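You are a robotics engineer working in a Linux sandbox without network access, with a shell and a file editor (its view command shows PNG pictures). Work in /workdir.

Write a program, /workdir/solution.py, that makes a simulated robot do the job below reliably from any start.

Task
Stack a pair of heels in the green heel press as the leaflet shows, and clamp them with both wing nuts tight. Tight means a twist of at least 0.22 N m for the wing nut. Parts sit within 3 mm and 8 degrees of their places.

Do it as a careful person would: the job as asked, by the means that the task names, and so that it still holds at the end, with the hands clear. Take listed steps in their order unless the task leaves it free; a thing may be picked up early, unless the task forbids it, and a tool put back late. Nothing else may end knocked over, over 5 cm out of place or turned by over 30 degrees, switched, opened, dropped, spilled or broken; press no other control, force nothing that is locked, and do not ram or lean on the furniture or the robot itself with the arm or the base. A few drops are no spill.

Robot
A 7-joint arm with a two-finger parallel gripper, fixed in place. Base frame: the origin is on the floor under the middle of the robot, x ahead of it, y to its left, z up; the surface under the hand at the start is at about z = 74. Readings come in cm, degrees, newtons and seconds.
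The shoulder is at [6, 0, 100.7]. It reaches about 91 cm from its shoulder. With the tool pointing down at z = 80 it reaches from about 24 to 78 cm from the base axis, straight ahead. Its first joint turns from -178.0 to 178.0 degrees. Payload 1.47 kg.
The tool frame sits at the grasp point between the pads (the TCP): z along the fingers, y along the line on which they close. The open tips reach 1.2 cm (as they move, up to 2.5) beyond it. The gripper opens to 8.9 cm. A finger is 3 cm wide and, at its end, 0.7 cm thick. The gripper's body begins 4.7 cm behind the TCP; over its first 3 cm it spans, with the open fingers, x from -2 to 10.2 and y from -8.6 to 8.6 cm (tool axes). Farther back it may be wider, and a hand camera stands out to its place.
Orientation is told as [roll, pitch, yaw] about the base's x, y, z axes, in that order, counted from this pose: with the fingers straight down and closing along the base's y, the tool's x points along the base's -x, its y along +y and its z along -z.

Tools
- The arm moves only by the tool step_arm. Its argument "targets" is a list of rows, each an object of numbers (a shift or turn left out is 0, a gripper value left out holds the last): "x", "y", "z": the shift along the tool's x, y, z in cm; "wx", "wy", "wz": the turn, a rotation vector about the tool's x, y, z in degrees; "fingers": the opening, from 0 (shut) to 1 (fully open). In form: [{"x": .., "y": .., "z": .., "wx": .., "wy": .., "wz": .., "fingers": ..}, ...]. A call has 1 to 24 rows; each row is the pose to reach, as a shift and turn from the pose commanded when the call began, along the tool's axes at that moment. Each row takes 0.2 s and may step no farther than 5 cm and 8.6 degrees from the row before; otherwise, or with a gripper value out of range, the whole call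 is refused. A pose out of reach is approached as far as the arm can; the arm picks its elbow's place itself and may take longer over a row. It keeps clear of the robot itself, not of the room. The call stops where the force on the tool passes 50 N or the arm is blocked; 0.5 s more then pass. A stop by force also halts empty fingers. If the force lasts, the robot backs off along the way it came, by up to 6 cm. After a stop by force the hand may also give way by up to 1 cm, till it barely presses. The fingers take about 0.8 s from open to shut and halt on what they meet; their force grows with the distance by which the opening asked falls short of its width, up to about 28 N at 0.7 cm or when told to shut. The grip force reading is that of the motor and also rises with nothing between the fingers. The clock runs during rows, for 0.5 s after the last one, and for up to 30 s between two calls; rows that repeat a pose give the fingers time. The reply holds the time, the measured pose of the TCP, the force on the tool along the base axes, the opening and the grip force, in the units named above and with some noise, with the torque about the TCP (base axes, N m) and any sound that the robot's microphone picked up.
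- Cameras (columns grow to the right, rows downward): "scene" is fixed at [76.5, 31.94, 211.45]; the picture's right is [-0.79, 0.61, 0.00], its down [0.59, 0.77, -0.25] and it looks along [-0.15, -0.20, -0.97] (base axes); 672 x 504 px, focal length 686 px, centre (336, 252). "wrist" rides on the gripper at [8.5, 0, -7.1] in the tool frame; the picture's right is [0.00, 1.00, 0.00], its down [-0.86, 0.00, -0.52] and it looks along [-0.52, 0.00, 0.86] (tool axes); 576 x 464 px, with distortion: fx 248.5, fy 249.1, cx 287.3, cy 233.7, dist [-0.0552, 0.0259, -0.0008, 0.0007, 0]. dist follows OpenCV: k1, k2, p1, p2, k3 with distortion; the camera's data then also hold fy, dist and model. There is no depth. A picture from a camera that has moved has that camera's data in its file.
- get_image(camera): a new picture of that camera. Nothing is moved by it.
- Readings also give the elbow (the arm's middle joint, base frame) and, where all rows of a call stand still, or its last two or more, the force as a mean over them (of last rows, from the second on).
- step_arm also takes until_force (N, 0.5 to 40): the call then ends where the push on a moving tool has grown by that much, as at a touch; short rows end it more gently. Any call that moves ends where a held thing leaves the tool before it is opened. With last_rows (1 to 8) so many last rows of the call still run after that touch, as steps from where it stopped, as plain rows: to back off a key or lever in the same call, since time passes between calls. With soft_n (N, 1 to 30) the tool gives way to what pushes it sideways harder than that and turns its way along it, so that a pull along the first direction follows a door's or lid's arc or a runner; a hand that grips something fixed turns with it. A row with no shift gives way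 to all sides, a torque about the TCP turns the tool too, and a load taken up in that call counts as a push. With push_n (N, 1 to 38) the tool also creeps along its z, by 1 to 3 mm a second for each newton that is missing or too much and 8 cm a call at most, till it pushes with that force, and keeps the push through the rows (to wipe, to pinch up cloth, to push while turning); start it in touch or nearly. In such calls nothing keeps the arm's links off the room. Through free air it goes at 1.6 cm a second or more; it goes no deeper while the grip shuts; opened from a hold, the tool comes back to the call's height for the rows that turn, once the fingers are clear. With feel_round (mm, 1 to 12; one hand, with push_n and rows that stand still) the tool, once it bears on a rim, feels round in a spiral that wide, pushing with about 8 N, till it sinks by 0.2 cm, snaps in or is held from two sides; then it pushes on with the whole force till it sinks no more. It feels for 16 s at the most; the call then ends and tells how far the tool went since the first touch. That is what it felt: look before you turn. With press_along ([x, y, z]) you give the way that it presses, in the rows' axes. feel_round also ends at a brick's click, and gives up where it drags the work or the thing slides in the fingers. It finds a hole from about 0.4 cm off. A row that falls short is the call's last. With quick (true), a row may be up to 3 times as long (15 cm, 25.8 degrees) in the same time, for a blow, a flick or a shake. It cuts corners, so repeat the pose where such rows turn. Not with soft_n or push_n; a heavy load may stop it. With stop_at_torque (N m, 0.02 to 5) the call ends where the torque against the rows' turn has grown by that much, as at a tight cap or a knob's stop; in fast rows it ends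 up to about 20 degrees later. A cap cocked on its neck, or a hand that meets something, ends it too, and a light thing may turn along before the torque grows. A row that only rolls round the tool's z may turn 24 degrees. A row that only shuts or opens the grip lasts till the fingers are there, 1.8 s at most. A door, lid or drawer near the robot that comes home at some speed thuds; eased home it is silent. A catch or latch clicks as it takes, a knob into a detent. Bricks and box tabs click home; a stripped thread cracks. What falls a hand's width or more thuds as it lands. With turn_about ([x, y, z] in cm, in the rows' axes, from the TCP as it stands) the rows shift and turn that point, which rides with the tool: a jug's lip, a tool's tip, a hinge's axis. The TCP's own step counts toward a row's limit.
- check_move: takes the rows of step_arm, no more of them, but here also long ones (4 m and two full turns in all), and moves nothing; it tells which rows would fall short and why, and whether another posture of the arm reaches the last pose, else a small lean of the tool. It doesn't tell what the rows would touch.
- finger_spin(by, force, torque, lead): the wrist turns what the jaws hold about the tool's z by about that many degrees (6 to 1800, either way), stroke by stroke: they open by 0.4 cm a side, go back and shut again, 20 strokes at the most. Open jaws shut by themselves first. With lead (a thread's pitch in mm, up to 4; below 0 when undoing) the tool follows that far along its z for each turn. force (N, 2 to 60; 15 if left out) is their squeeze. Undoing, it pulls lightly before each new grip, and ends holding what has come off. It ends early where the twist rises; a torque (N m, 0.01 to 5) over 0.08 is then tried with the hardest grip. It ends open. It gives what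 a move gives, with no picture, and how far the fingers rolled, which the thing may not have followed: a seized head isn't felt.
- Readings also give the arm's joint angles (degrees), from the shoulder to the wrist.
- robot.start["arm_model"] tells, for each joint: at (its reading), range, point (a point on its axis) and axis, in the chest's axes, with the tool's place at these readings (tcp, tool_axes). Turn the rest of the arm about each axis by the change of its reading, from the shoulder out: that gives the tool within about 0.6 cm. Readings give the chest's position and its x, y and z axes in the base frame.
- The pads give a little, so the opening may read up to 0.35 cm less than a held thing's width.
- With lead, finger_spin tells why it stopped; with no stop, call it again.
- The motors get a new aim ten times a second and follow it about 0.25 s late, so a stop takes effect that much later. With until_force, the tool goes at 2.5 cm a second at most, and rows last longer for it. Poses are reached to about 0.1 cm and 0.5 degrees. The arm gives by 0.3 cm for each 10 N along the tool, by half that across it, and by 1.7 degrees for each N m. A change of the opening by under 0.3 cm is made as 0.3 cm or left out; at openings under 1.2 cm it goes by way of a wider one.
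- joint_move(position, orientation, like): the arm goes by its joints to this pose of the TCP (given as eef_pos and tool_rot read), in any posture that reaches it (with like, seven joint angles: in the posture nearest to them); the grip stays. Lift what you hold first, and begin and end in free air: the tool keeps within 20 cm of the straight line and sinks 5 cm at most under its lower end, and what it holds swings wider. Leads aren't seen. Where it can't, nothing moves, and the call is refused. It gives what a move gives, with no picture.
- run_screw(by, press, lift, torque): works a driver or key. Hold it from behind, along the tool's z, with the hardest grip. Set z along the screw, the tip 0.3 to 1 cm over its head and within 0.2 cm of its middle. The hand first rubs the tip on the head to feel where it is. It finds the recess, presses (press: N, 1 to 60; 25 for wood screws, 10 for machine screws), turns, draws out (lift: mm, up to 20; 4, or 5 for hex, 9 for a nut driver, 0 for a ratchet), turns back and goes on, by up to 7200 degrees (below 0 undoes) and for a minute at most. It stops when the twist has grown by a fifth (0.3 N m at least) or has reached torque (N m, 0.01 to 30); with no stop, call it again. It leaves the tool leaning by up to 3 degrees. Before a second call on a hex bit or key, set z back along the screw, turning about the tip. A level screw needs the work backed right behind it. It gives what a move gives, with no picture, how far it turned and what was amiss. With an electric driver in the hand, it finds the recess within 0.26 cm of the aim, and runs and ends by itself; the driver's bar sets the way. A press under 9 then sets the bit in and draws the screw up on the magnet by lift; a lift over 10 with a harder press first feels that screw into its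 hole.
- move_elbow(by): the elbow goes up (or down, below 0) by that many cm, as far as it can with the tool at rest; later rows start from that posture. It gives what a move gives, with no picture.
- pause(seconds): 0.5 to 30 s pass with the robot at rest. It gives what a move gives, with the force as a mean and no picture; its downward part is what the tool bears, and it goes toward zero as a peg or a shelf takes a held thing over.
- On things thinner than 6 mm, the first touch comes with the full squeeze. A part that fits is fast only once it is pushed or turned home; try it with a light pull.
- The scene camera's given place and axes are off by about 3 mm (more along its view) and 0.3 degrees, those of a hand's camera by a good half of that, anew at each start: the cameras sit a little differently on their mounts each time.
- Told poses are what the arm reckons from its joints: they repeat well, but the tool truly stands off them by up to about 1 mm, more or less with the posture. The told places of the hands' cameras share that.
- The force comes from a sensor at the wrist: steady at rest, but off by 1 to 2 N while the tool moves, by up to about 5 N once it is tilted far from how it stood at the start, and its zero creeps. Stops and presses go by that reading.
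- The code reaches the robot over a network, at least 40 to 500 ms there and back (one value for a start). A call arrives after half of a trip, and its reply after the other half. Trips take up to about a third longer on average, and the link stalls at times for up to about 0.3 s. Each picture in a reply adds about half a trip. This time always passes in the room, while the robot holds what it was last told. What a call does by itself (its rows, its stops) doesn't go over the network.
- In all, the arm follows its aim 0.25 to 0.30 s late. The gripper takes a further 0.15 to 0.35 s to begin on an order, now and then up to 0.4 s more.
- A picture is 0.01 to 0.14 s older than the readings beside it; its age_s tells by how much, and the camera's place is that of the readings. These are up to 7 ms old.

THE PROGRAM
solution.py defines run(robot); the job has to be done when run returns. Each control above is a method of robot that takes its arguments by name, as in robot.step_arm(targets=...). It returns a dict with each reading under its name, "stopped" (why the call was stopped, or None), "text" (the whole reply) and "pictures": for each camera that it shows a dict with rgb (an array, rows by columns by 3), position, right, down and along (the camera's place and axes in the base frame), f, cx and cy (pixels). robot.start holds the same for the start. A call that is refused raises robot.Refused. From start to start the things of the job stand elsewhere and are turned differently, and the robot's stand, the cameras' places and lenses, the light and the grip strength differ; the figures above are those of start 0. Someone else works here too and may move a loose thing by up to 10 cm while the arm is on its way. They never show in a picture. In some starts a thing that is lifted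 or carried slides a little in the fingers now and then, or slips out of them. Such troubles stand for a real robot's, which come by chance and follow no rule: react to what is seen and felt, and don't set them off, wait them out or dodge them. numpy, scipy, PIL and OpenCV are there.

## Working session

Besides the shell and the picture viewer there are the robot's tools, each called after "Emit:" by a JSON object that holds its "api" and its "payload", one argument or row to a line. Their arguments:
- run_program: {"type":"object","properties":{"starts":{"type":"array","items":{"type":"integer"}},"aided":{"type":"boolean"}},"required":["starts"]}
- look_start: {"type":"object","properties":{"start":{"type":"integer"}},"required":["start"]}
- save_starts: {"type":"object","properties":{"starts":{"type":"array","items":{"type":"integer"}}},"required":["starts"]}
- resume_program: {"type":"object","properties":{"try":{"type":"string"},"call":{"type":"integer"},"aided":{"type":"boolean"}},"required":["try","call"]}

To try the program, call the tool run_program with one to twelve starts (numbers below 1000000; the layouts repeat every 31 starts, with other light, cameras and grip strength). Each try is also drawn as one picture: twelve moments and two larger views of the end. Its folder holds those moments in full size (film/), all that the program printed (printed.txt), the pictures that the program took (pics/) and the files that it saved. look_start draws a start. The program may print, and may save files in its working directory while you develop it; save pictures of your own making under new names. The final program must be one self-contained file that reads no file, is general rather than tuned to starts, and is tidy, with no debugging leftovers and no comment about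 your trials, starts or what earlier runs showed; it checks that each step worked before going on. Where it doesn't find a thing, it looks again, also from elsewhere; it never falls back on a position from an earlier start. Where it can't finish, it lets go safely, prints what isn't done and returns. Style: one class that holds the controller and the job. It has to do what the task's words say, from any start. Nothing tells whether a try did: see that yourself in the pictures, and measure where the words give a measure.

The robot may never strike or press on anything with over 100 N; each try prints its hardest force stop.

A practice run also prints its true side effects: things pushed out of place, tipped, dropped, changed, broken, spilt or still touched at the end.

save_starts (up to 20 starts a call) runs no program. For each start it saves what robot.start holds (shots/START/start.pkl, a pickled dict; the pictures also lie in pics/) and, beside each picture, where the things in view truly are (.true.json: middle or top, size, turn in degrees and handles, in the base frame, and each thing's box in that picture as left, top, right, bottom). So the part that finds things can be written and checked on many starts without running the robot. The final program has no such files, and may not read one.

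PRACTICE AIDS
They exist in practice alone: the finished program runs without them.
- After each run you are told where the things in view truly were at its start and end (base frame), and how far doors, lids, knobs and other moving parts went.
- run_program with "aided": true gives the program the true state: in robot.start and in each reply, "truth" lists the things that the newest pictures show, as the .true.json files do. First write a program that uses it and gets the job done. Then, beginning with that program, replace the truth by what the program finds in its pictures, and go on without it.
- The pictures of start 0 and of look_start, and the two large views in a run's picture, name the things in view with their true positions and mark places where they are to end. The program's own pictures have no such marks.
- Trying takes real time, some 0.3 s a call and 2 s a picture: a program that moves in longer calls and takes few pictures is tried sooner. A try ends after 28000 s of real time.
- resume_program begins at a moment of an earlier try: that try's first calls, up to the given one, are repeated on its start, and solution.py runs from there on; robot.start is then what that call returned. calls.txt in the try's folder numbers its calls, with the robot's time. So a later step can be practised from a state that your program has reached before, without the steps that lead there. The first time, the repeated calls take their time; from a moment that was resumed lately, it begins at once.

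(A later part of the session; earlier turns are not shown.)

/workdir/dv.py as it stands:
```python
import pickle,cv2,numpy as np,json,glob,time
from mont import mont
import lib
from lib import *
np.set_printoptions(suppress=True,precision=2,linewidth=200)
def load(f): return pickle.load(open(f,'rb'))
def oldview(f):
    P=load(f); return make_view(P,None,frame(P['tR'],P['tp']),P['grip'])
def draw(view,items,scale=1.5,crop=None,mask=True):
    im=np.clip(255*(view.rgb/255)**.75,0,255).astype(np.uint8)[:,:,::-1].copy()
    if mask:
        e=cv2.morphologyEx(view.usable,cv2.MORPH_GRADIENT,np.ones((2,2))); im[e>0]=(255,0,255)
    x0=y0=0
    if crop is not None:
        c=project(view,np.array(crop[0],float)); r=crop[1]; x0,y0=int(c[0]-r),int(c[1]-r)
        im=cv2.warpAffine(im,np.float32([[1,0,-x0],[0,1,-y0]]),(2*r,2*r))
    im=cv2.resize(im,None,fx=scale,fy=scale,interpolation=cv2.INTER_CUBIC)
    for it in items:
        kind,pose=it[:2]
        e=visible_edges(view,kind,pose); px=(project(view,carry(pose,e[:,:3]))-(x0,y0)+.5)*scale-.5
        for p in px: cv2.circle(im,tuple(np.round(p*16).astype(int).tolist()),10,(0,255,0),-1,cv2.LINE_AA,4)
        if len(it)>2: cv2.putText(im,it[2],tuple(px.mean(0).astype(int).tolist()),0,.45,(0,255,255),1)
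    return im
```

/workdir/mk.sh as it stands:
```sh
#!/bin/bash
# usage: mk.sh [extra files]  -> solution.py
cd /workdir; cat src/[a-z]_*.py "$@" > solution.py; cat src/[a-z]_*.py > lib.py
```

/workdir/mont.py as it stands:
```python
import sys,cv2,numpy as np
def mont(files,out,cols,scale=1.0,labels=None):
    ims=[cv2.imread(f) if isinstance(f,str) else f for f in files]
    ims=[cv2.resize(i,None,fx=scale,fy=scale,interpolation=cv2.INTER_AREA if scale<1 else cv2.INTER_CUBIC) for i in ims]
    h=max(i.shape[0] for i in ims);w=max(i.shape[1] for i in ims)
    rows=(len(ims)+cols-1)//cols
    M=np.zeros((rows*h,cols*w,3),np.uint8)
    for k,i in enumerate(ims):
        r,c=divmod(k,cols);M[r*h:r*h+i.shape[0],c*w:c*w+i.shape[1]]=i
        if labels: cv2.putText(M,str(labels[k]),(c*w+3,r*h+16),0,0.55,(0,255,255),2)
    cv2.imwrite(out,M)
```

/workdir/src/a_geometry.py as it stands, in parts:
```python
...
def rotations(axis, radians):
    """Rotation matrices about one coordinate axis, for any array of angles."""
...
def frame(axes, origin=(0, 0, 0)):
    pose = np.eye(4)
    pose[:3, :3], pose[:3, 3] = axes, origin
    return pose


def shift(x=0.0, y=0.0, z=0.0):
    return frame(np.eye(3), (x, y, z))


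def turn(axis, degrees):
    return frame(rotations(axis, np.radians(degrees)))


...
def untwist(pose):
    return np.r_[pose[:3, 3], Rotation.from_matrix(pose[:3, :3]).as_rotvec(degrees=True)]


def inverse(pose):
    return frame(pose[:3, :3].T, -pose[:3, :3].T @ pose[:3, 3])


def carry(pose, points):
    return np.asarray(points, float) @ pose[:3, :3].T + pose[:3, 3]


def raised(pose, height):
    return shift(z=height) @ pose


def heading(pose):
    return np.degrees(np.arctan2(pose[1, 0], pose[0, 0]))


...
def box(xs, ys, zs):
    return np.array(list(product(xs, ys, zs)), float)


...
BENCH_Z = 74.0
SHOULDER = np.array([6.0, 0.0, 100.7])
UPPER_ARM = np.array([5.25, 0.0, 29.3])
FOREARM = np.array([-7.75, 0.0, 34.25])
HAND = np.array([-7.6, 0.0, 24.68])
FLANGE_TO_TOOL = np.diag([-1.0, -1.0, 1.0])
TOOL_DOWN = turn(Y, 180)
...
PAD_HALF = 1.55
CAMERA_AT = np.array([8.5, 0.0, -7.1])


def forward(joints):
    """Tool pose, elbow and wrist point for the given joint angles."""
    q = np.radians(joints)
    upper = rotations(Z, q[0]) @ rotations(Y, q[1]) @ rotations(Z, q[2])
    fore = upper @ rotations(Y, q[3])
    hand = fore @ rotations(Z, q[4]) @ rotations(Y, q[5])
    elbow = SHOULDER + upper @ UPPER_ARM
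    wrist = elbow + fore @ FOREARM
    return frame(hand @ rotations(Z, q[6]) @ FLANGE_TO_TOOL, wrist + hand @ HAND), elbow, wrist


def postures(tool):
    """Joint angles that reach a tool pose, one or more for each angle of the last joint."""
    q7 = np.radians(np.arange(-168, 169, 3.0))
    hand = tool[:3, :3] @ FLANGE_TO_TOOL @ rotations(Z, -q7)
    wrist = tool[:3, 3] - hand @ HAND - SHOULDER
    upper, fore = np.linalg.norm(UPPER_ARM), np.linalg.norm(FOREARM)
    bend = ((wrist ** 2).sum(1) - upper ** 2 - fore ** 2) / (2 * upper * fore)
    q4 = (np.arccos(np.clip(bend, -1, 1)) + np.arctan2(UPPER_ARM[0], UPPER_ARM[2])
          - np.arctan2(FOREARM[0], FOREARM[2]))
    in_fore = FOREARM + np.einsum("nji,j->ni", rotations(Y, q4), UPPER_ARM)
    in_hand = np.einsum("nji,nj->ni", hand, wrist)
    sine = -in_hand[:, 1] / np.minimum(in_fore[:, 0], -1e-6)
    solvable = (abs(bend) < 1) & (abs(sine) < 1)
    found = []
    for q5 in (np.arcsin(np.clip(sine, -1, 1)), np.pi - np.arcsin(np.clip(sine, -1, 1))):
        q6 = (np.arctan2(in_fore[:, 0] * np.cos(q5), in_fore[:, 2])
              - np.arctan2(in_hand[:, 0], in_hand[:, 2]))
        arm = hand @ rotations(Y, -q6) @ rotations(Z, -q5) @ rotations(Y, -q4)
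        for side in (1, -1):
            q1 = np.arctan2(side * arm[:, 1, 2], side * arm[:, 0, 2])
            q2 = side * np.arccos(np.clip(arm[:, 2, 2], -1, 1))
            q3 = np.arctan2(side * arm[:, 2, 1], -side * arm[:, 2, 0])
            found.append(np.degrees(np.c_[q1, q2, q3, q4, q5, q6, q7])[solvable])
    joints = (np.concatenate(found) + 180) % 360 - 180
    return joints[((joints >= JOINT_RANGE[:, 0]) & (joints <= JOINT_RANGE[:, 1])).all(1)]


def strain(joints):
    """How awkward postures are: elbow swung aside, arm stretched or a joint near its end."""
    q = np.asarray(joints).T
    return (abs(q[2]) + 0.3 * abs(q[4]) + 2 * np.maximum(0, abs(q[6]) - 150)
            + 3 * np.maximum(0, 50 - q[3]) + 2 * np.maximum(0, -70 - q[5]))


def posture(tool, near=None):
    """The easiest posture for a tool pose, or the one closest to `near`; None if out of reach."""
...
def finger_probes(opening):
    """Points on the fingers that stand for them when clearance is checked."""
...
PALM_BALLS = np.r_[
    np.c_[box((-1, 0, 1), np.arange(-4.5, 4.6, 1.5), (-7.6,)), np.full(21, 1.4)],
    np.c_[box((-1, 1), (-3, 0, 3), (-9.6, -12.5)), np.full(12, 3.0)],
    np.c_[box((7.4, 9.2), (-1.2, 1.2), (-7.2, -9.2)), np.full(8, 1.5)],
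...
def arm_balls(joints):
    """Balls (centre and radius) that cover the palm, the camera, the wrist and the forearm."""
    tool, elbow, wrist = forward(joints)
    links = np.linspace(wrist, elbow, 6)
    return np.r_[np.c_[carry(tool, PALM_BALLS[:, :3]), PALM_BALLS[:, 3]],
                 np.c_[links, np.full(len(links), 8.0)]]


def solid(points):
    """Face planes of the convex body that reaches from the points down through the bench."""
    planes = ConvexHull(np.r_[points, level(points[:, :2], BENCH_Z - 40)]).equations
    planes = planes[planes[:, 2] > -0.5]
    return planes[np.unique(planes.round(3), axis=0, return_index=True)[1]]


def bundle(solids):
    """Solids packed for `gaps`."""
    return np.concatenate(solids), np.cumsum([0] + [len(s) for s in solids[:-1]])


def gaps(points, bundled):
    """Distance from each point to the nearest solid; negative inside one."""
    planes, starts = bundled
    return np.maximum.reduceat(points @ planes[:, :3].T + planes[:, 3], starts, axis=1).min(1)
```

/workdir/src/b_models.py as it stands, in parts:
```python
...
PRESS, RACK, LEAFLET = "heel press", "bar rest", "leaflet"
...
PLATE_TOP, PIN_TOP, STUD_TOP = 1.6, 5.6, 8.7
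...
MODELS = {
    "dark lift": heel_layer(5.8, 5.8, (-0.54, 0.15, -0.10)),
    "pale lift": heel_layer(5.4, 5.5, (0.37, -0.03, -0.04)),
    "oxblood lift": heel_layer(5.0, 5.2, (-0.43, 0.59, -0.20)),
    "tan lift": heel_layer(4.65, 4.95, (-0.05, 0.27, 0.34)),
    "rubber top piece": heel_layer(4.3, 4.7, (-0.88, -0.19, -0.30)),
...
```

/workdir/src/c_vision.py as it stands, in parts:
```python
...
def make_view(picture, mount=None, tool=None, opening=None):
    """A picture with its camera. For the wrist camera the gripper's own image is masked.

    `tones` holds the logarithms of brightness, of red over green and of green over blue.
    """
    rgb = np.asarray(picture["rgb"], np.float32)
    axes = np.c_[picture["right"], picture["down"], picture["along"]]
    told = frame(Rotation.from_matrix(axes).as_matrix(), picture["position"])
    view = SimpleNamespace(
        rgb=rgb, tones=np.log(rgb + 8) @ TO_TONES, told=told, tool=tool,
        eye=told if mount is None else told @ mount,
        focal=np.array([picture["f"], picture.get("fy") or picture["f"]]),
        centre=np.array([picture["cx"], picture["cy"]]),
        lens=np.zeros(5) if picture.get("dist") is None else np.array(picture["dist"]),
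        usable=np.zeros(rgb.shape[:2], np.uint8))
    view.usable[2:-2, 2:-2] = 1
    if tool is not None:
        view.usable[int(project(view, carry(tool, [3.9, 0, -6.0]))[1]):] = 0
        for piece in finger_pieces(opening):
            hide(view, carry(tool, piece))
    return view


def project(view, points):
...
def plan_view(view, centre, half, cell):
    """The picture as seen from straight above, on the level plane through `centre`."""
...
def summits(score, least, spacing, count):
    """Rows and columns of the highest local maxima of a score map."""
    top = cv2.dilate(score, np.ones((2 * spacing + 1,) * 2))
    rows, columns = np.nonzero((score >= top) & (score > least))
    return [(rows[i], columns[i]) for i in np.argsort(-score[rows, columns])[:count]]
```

```bash
cd /workdir && python - <<'E'
import re
s=open('src/a_geometry.py').read()
s=s.replace("""    np.c_[box((-1, 0, 1), np.arange(-4.5, 4.6, 1.5), (-7.6,)), np.full(21, 1.4)],
""","""    np.c_[box((-1, 1), np.arange(-3.3, 3.4, 1.1), (-5.7,)), np.full(14, 1.1)],
    np.c_[box((-1.5, 0, 1.5), np.arange(-4.5, 4.6, 1.5), (-7.6,)), np.full(21, 1.4)],
""")
open('src/a_geometry.py','w').write(s)
s=open('src/c_vision.py').read()
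s=s.replace("view.usable[int(project(view, carry(tool, [3.9, 0, -6.0]))[1]):] = 0","view.usable[int(project(view, carry(tool, [2.0, 0, -4.7]))[1]) - 14:] = 0")
open('src/c_vision.py','w').write(s)
E
cat > src/d_finding.py <<'E'
# ---------------------------------------------------------------------------- finding

def spot_press(view):
    """Likely poses of the press, best first: green patches of its size and shape."""
    cell = 0.5
    tones, seen, points = plan_view(view, (30, 0, BENCH_Z + PLATE_TOP), 80, cell)
    green = np.clip(-tones[..., 1] / 0.1 - 0.7, 0, 1) * np.clip(tones[..., 2] / 0.08 + 1.5, 0, 1)
    green = np.where(seen, green, 0).astype(np.float32)
    middle = (len(green) - 1) / 2
    best, best_yaw = np.zeros_like(green), np.zeros_like(green)
    for yaw in range(0, 180, 3):
        aligned = cv2.getRotationMatrix2D((middle, middle), yaw, 1)
        turned = cv2.warpAffine(green, aligned, green.shape)
        inner, outer = (cv2.boxFilter(turned, -1, size, normalize=False)
                        for size in ((51, 19), (59, 27)))
        score = cv2.warpAffine((2 * inner - outer) / (51 * 19), aligned, green.shape,
                               flags=cv2.WARP_INVERSE_MAP | cv2.INTER_LINEAR)
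        best_yaw[score > best] = yaw
        best = np.maximum(best, score)
    return [(best[at], shift(*points[at][:2], BENCH_Z) @ turn(Z, best_yaw[at]))
            for at in summits(best, 0.25, 20, 3)]


E
./mk.sh; cat >> dv.py <<'E'
def start_views(n):
    d=load(f'shots/{n}/start.pkl'); tool=frame(Rotation.from_euler('xyz',d['tool_rot'],degrees=True).as_matrix(),d['eef_pos'])@TOOL_DOWN
    return make_view(d['pictures']['scene']),make_view(d['pictures']['wrist'],None,tool,d['grip_width'])
def truth(n):
    out={}
    for c in('wrist','scene'):
        j=json.load(open(f'shots/{n}/pics/000_{c}.true.json'))
        for t in [v for v in j.values() if isinstance(v,list)][0]: out[(t['name'],tuple(t['centre']))]=t
    return list(out.values())
E
python - <<'E'
from dv import *
for n in range(31):
    s,w=start_views(n); T=truth(n)
    o=''
    for v in(s,w):
        r=spot_press(v); o+=' | '+' '.join('%.2f(%.1f,%.1f,%d)'%(a,p[0,3],p[1,3],heading(p)) for a,p in r)
    bar=[t for t in T if t['name']=='pressure bar']
    print(n,o,[(t['centre'][:2],t['yaw']) for t in bar])
print(set(t['name'] for n in range(31) for t in truth(n)))
E
```

```text
0  | 0.91(52.5,-7.0,0) | 0.86(51.5,-6.5,0) [([53.4, -20.3], 176.0)]
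1  | 0.89(62.0,-17.5,90) | 0.85(61.0,-18.0,90) [([75.5, -16.2], -84.0)]
2  | 0.93(44.0,-38.0,135) | 0.43(42.0,-37.5,135) [([31.5, -48.4], 137.0)]
3  | 0.77(52.0,-1.5,0) | 0.61(51.5,-2.0,0) [([52.0, -17.3], 180.0)]
4  | 0.95(62.5,3.5,0) | 0.73(61.5,3.0,0) 0.73(61.5,3.5,0) [([62.0, -12.3], 180.0)]
5  | 0.95(52.0,9.0,0) | 0.80(51.5,7.5,0) [([51.4, -6.7], 179.0)]
6  | 0.91(57.5,-6.5,0) | 0.80(56.5,-6.5,0) [([57.4, -20.4], -179.0)]
7  | 0.88(57.5,9.0,0) | 0.83(57.0,8.5,0) [([55.7, -5.6], 178.0)]
8  | 0.93(52.5,-12.0,0) | 0.85(51.0,-11.5,0) [([54.6, -25.6], -179.0)]
9  | 0.93(52.5,-2.0,0) | 0.94(52.0,-2.0,0) [([52.0, -17.3], 180.0)]
10  | 0.89(51.5,-7.0,0) | 0.77(52.0,-7.0,0) 0.77(52.0,-6.5,0) [([52.0, -22.3], 180.0)]
11  | 0.90(52.0,4.0,0) | 0.84(51.5,3.0,0) [([52.4, -11.9], 180.0)]
12  | 0.93(61.5,-17.5,90) | 0.91(61.5,-18.0,90) [([76.6, -17.1], -87.0)]
13  | 0.84(61.5,2.0,90) | 0.56(61.0,2.5,90) [([76.2, 2.0], -91.0)]
14  | 0.88(52.0,-1.0,0) | 0.69(51.5,-2.0,0) [([53.6, -16.5], 178.0)]
15  | 0.62(52.5,-1.5,0) | 0.68(52.0,-2.0,0) [([52.4, -16.9], -179.0)]
16  | 0.88(57.5,3.5,0) | 0.74(56.5,3.0,0) [([57.0, -12.3], 180.0)]
17  | 0.89(61.0,-18.0,90) | 0.33(61.0,-18.0,90) [([75.1, -14.4], -88.0)]
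18  | 0.73(62.0,1.5,90) | 0.75(61.5,2.0,90) [([76.0, -2.7], -96.0)]
19  | 0.87(61.0,2.0,90) | 0.86(61.0,1.5,90) [([75.9, 2.5], -84.0)]
20  | 0.93(52.5,-6.5,0) | 0.76(52.0,-7.0,0) [([50.9, -20.7], -178.0)]
21  | 0.91(36.0,-45.0,135) | 0.82(35.5,-45.5,135) [([33.0, -60.2], 138.0)]
22  | 0.87(52.0,8.0,0) | 0.82(51.5,8.0,0) 0.82(51.5,8.5,0) [([54.9, -5.7], 179.0)]
23  | 0.93(2.5,-47.0,90) | 0.55(3.5,-47.0,90) 0.55(4.0,-47.0,90) 0.55(4.5,-47.0,90) [([-11.8, -50.3], 88.0)]
24  | 0.74(61.5,-17.5,90) | 0.77(61.5,-18.0,90) [([76.4, -11.8], -90.0)]
25  | 0.90(61.0,-28.0,90) | 0.74(61.0,-28.0,90) [([77.3, -28.0], -90.0)]
26  | 0.82(57.0,2.5,0) | 0.43(56.0,3.0,0) 0.43(56.5,3.0,0) 0.43(56.0,3.5,0) [([61.3, -10.1], -176.0)]
27  | 0.86(53.0,9.0,0) | 0.39(50.5,7.5,0) 0.39(51.0,7.5,0) 0.39(51.5,7.5,0) [([52.0, -7.3], 180.0)]
28  | 0.95(52.5,-6.0,0) | 0.88(51.5,-7.0,0) [([51.7, -20.0], 178.0)]
29  | 0.91(61.5,12.5,90) |  [([76.4, 14.5], -88.0)]
30  | 0.91(53.0,8.5,0) | 0.91(51.5,8.5,0) 0.51(98.0,-55.0,164) [([55.2, -5.4], -174.0)]
{'wooden caul', 'bar rest', 'rubber top piece', 'pale lift', 'tan lift', 'wing nut', 'cone spindle', 'oxblood lift', 'right toe half', 'leaflet', 'pressure bar', 'dark lift'}
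```

```bash
cd /workdir && python - <<'E'
from dv import *
ims=[]
for n in range(31):
    s,w=start_views(n); T=truth(n)
    P=spot_press(s)[0][1]
    bar=[t for t in T if t['name']=='pressure bar'][0]
    if carry(inverse(P),bar['centre'])[1]<0: P=P@turn(Z,180)
    o='%2d robot(%.0f,%.0f)'%(n,*carry(inverse(P),SHOULDER)[:2])
    for t in T:
        if t['name'] in('leaflet','bar rest','pressure bar'):
            c=carry(inverse(P),t['centre']); o+=' | %s (%.1f,%.1f,%.1f) y%d'%(t['name'][:4],*c,(t['yaw']-heading(P)+180)%360-180)
            if t['name']=='leaflet' and n<2: o+=str(t['size'])
    print(o)
    if n in(0,2,3,13,15,17,18,21,23,25,26,29): ims.append(s.rgb.astype(np.uint8)[:,:,::-1].copy())
mont(ims,'v/a.png',3,.8,(0,2,3,13,15,17,18,21,23,25,26,29))
E
```

```text
 0 robot(46,-7) | pres (-0.9,13.3,1.6) y-4
 1 robot(-18,-56) | pres (-1.3,13.5,1.6) y5
 2 robot(54,0) | pres (1.5,16.2,1.6) y2
 3 robot(46,-1) | pres (0.0,15.8,1.6) y0 | leaf (-0.0,28.1,13.3) y0 | bar  (0.0,12.5,0.6) y0
 4 robot(56,4) | pres (0.5,15.8,1.6) y0 | leaf (0.5,28.1,13.3) y0 | bar  (0.5,12.5,0.6) y0
 5 robot(46,9) | pres (0.6,15.7,1.6) y-1 | leaf (0.0,28.6,13.3) y0 | bar  (0.5,12.4,0.6) y-1
 6 robot(52,-6) | pres (0.1,13.9,1.6) y1
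 7 robot(52,9) | pres (1.8,14.6,1.6) y-2 | bar  (1.7,11.3,0.6) y-2 | leaf (0.5,28.6,13.3) y0
 8 robot(46,-12) | pres (-2.1,13.6,1.6) y1
 9 robot(46,-2) | pres (0.5,15.3,1.6) y0 | leaf (0.5,27.6,13.3) y0 | bar  (0.5,12.0,0.6) y0
10 robot(46,-7) | pres (-0.5,15.3,1.6) y0 | bar  (-0.5,12.0,0.6) y0 | leaf (-0.5,27.6,13.3) y0
11 robot(46,4) | pres (-0.4,15.9,1.6) y0 | leaf (0.0,28.6,13.3) y0 | bar  (-0.4,12.6,0.6) y0
12 robot(-18,-55) | pres (-0.4,15.1,1.6) y2 | bar  (-0.3,11.8,0.6) y2
13 robot(2,-56) | pres (0.0,14.7,1.6) y-1
14 robot(46,-1) | pres (-1.6,15.5,1.6) y-2 | bar  (-1.7,12.2,0.6) y-2 | leaf (-0.0,28.6,13.3) y0
15 robot(46,-1) | pres (0.1,15.4,1.6) y1 | leaf (0.5,28.1,13.3) y0 | bar  (0.1,12.1,0.6) y1
16 robot(52,4) | pres (0.5,15.8,1.6) y0 | bar  (0.5,12.5,0.6) y0
17 robot(-18,-55) | pres (-3.6,14.1,1.6) y1
18 robot(1,-56) | pres (4.2,14.0,1.6) y-6
19 robot(2,-55) | pres (-0.5,14.9,1.6) y5
20 robot(46,-6) | pres (1.6,14.2,1.6) y2 | bar  (1.7,10.9,0.6) y2 | leaf (0.4,27.7,13.3) y0
21 robot(53,-11) | pres (-8.6,12.9,1.6) y3 | leaf (0.3,28.1,13.3) y0 | bar  (-8.5,9.6,0.6) y3
22 robot(46,8) | pres (-2.9,13.7,1.6) y-1 | leaf (0.0,27.6,13.3) y0 | bar  (-3.0,10.4,0.6) y-1
23 robot(47,-4) | pres (-3.3,14.3,1.6) y-2 | bar  (-3.4,11.0,0.6) y-2
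24 robot(-18,-55) | pres (-5.7,14.9,1.6) y0
25 robot(-28,-55) | pres (0.0,16.3,1.6) y0
26 robot(51,3) | pres (-4.3,12.6,1.6) y4
27 robot(47,9) | pres (1.0,16.3,1.6) y0 | leaf (1.0,28.6,13.3) y0 | bar  (1.0,13.0,0.6) y0
28 robot(46,-6) | pres (0.8,14.0,1.6) y-2
29 robot(12,-56) | pres (-2.0,14.9,1.6) y1
30 robot(47,9) | pres (-2.2,13.9,1.6) y6
```

View /workdir/v/a.png

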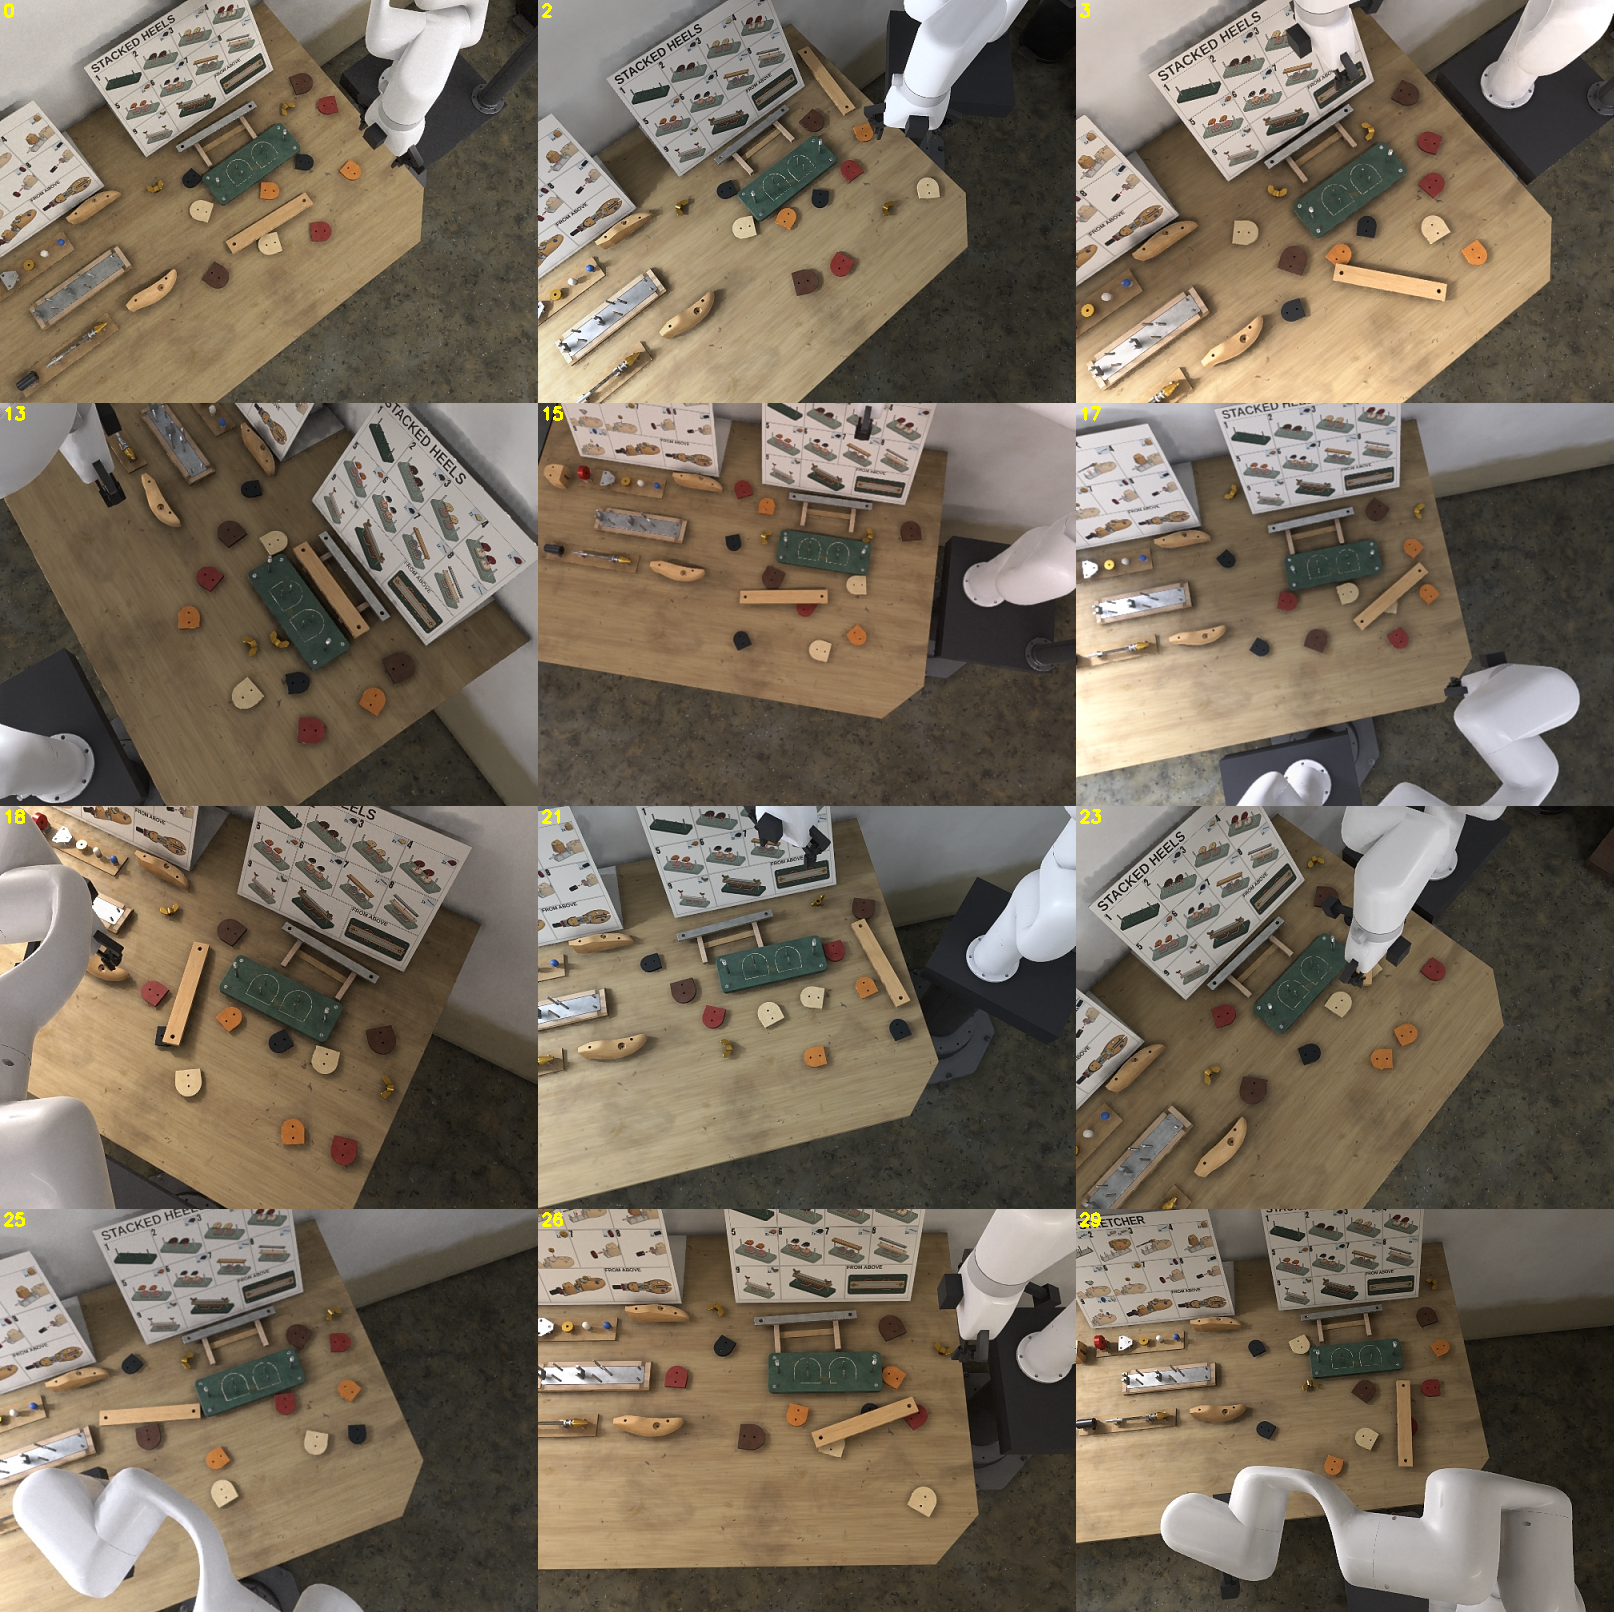

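```bash
cd /workdir && python - <<'E'
s=open('src/a_geometry.py').read()
s=s.replace('''def forward(joints):''','''def hand(yaw, lean=0.0):
    """Tool axes with the camera towards `yaw` and the fingers leaning out that way."""
    return turn(Z, yaw) @ turn(Y, -lean) @ turn(X, 180)


def forward(joints):''')
s=s.replace('''    hand = fore @ rotations(Z, q[4]) @ rotations(Y, q[5])
    elbow = SHOULDER + upper @ UPPER_ARM
    wrist = elbow + fore @ FOREARM
    return frame(hand @ rotations(Z, q[6]) @ FLANGE_TO_TOOL, wrist + hand @ HAND), elbow, wrist''','''    last = fore @ rotations(Z, q[4]) @ rotations(Y, q[5])
    elbow = SHOULDER + upper @ UPPER_ARM
    wrist = elbow + fore @ FOREARM
    return frame(last @ rotations(Z, q[6]) @ FLANGE_TO_TOOL, wrist + last @ HAND), elbow, wrist''')
s=s.replace('''    hand = tool[:3, :3] @ FLANGE_TO_TOOL @ rotations(Z, -q7)
    wrist = tool[:3, 3] - hand @ HAND - SHOULDER''','''    last = tool[:3, :3] @ FLANGE_TO_TOOL @ rotations(Z, -q7)
    wrist = tool[:3, 3] - last @ HAND - SHOULDER''')
s=s.replace('in_hand = np.einsum("nji,nj->ni", hand, wrist)','in_hand = np.einsum("nji,nj->ni", last, wrist)').replace('arm = hand @ rotations(Y, -q6)','arm = last @ rotations(Y, -q6)')
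s=s.replace('''CAMERA_AT = np.array([8.5, 0.0, -7.1])
''','''CAMERA_AT = np.array([8.5, 0.0, -7.1])
CAMERA_LOOK = np.array([-0.518, 0.0, 0.855])
''')
open('src/a_geometry.py','w').write(s)
E
mkdir -p dbg; cat > dbg/collect.py <<'E'
import pickle
LOG=open('log.txt','w')
def L(*a): print(*a,file=LOG,flush=True)
class C:
    def __init__(s,robot):
        s.robot=robot; s.note(robot.start); s.n=0
    def note(s,d):
        s.reply=d
        s.tool=frame(Rotation.from_euler('xyz',d['tool_rot'],degrees=True).as_matrix(),d['eef_pos'])@TOOL_DOWN
        s.joints=np.array(d['joint angles'],float); s.opening=d['grip_width']; return d
    def clearance(s,q):
        b=arm_balls(q); t=forward(q)[0]
        return min((gaps(b[:,:3],s.obs)-b[:,3]).min(),gaps(carry(t,finger_probes(s.opening)),s.obs).min())
    def clear(s,a,b):
        n=int(abs(a-b).max()/4)+2
        return min(s.clearance(q) for q in np.linspace(a,b,n)[1:])
    def jm(s,q):
        t=forward(q)[0]
        t0=s.reply['time']; q0=s.joints
        s.note(s.robot.joint_move(position=t[:3,3].tolist(),orientation=Rotation.from_matrix((t@TOOL_DOWN)[:3,:3]).as_euler('xyz',degrees=True).tolist(),like=q.tolist()))
        L('jm',(q-q0).round(),'dt %.1f'%(s.reply['time']-t0),'err',(s.joints-q).round(1),untwist(inverse(t)@s.tool).round(2),s.reply['stopped'])
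    def travel(s,q):
        for a,b in ((0,0),(0,10),(10,10),(0,20),(20,20)):
            r=[s.joints]+([posture(raised(s.tool,a),s.joints)] if a else [])+([posture(raised(forward(q)[0],b),q)] if b else [])+[q]
            if any(x is None for x in r): continue
            if all(s.clear(x,y)>2 for x,y in zip(r,r[1:])):
                for x in r[1:]: s.jm(x)
                return True
        return False
    def look(s,target,dist,yaws,leans=(31,15,0),tag=''):
        c=[]
        for y in yaws:
            for l in leans:
                t=hand(y,l); t[:3,3]=target-t[:3,:3]@(CAMERA_LOOK*dist+CAMERA_AT)
                q=posture(t)
                if q is None or s.clearance(q)<3: continue
                c.append((strain(q)+.3*abs(q-s.joints).max()+3*abs(l-leans[0]),q,y,l))
        for _,q,y,l in sorted(c,key=lambda a:a[0])[:4]:
            if s.travel(q):
                L('look',tag,y,l); s.shot('wrist',tag); return
        L('no view',tag)
    def shot(s,cam,tag):
        d=s.robot.get_image(camera=cam); P=dict(d['pictures'][cam]); P.update(tp=s.tool[:3,3],tR=s.tool[:3,:3],grip=s.opening,truth=d.get('truth'))
        pickle.dump(P,open(f'{tag}.pkl','wb'))
def run(robot):
    s=C(robot)
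    P=spot_press(make_view(robot.start['pictures']['scene']))[0][1]
    bar=[t for t in robot.start['truth'] if t['name']=='pressure bar'][0]
    if carry(inverse(P),bar['centre'])[1]<0: P=P@turn(Z,180)
    pickle.dump(P,open('P.pkl','wb'))
    s.obs=bundle([solid(carry(P,p)) for p in MODELS[PRESS].pieces]+[solid(carry(P,np.r_[box((-90,22),(17.5,60),(0,)),box((-90,22),(32.5,60),(27,))]))])
    h=heading(P); top=carry(P,(0,0,1.6))
    s.look(top,32,range(0,360,30),tag='p0')
    for i,y in enumerate((0,90,180,270)): s.look(top,20,[h+y-20,h+y,h+y+20],(15,0,31),tag=f'p{i+1}')
    for i,uv in enumerate(((18,10),(18,-14),(-18,-14),(-18,10))): s.look(carry(P,uv+(0,)),32,range(0,360,30),tag=f's{i}')
    s.shot('scene','scene')
E
./mk.sh dbg/collect.py; python -c "
import pickle; d=pickle.load(open('shots/0/start.pkl','rb')); print(d.keys()); print(d['pictures']['wrist'].keys())"
```

```text
dict_keys(['stopped', 'text', 'time', 'eef_pos', 'tool_rot', 'wrist_force', 'wrist_torque', 'grip_width', 'finger_force', 'joint angles', 'elbow', 'chest position', 'chest axes', 'pictures', 'arm_model'])
dict_keys(['position', 'right', 'down', 'along', 'f', 'cx', 'cy', 'fy', 'dist', 'model', 'age_s', 'rgb'])
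```

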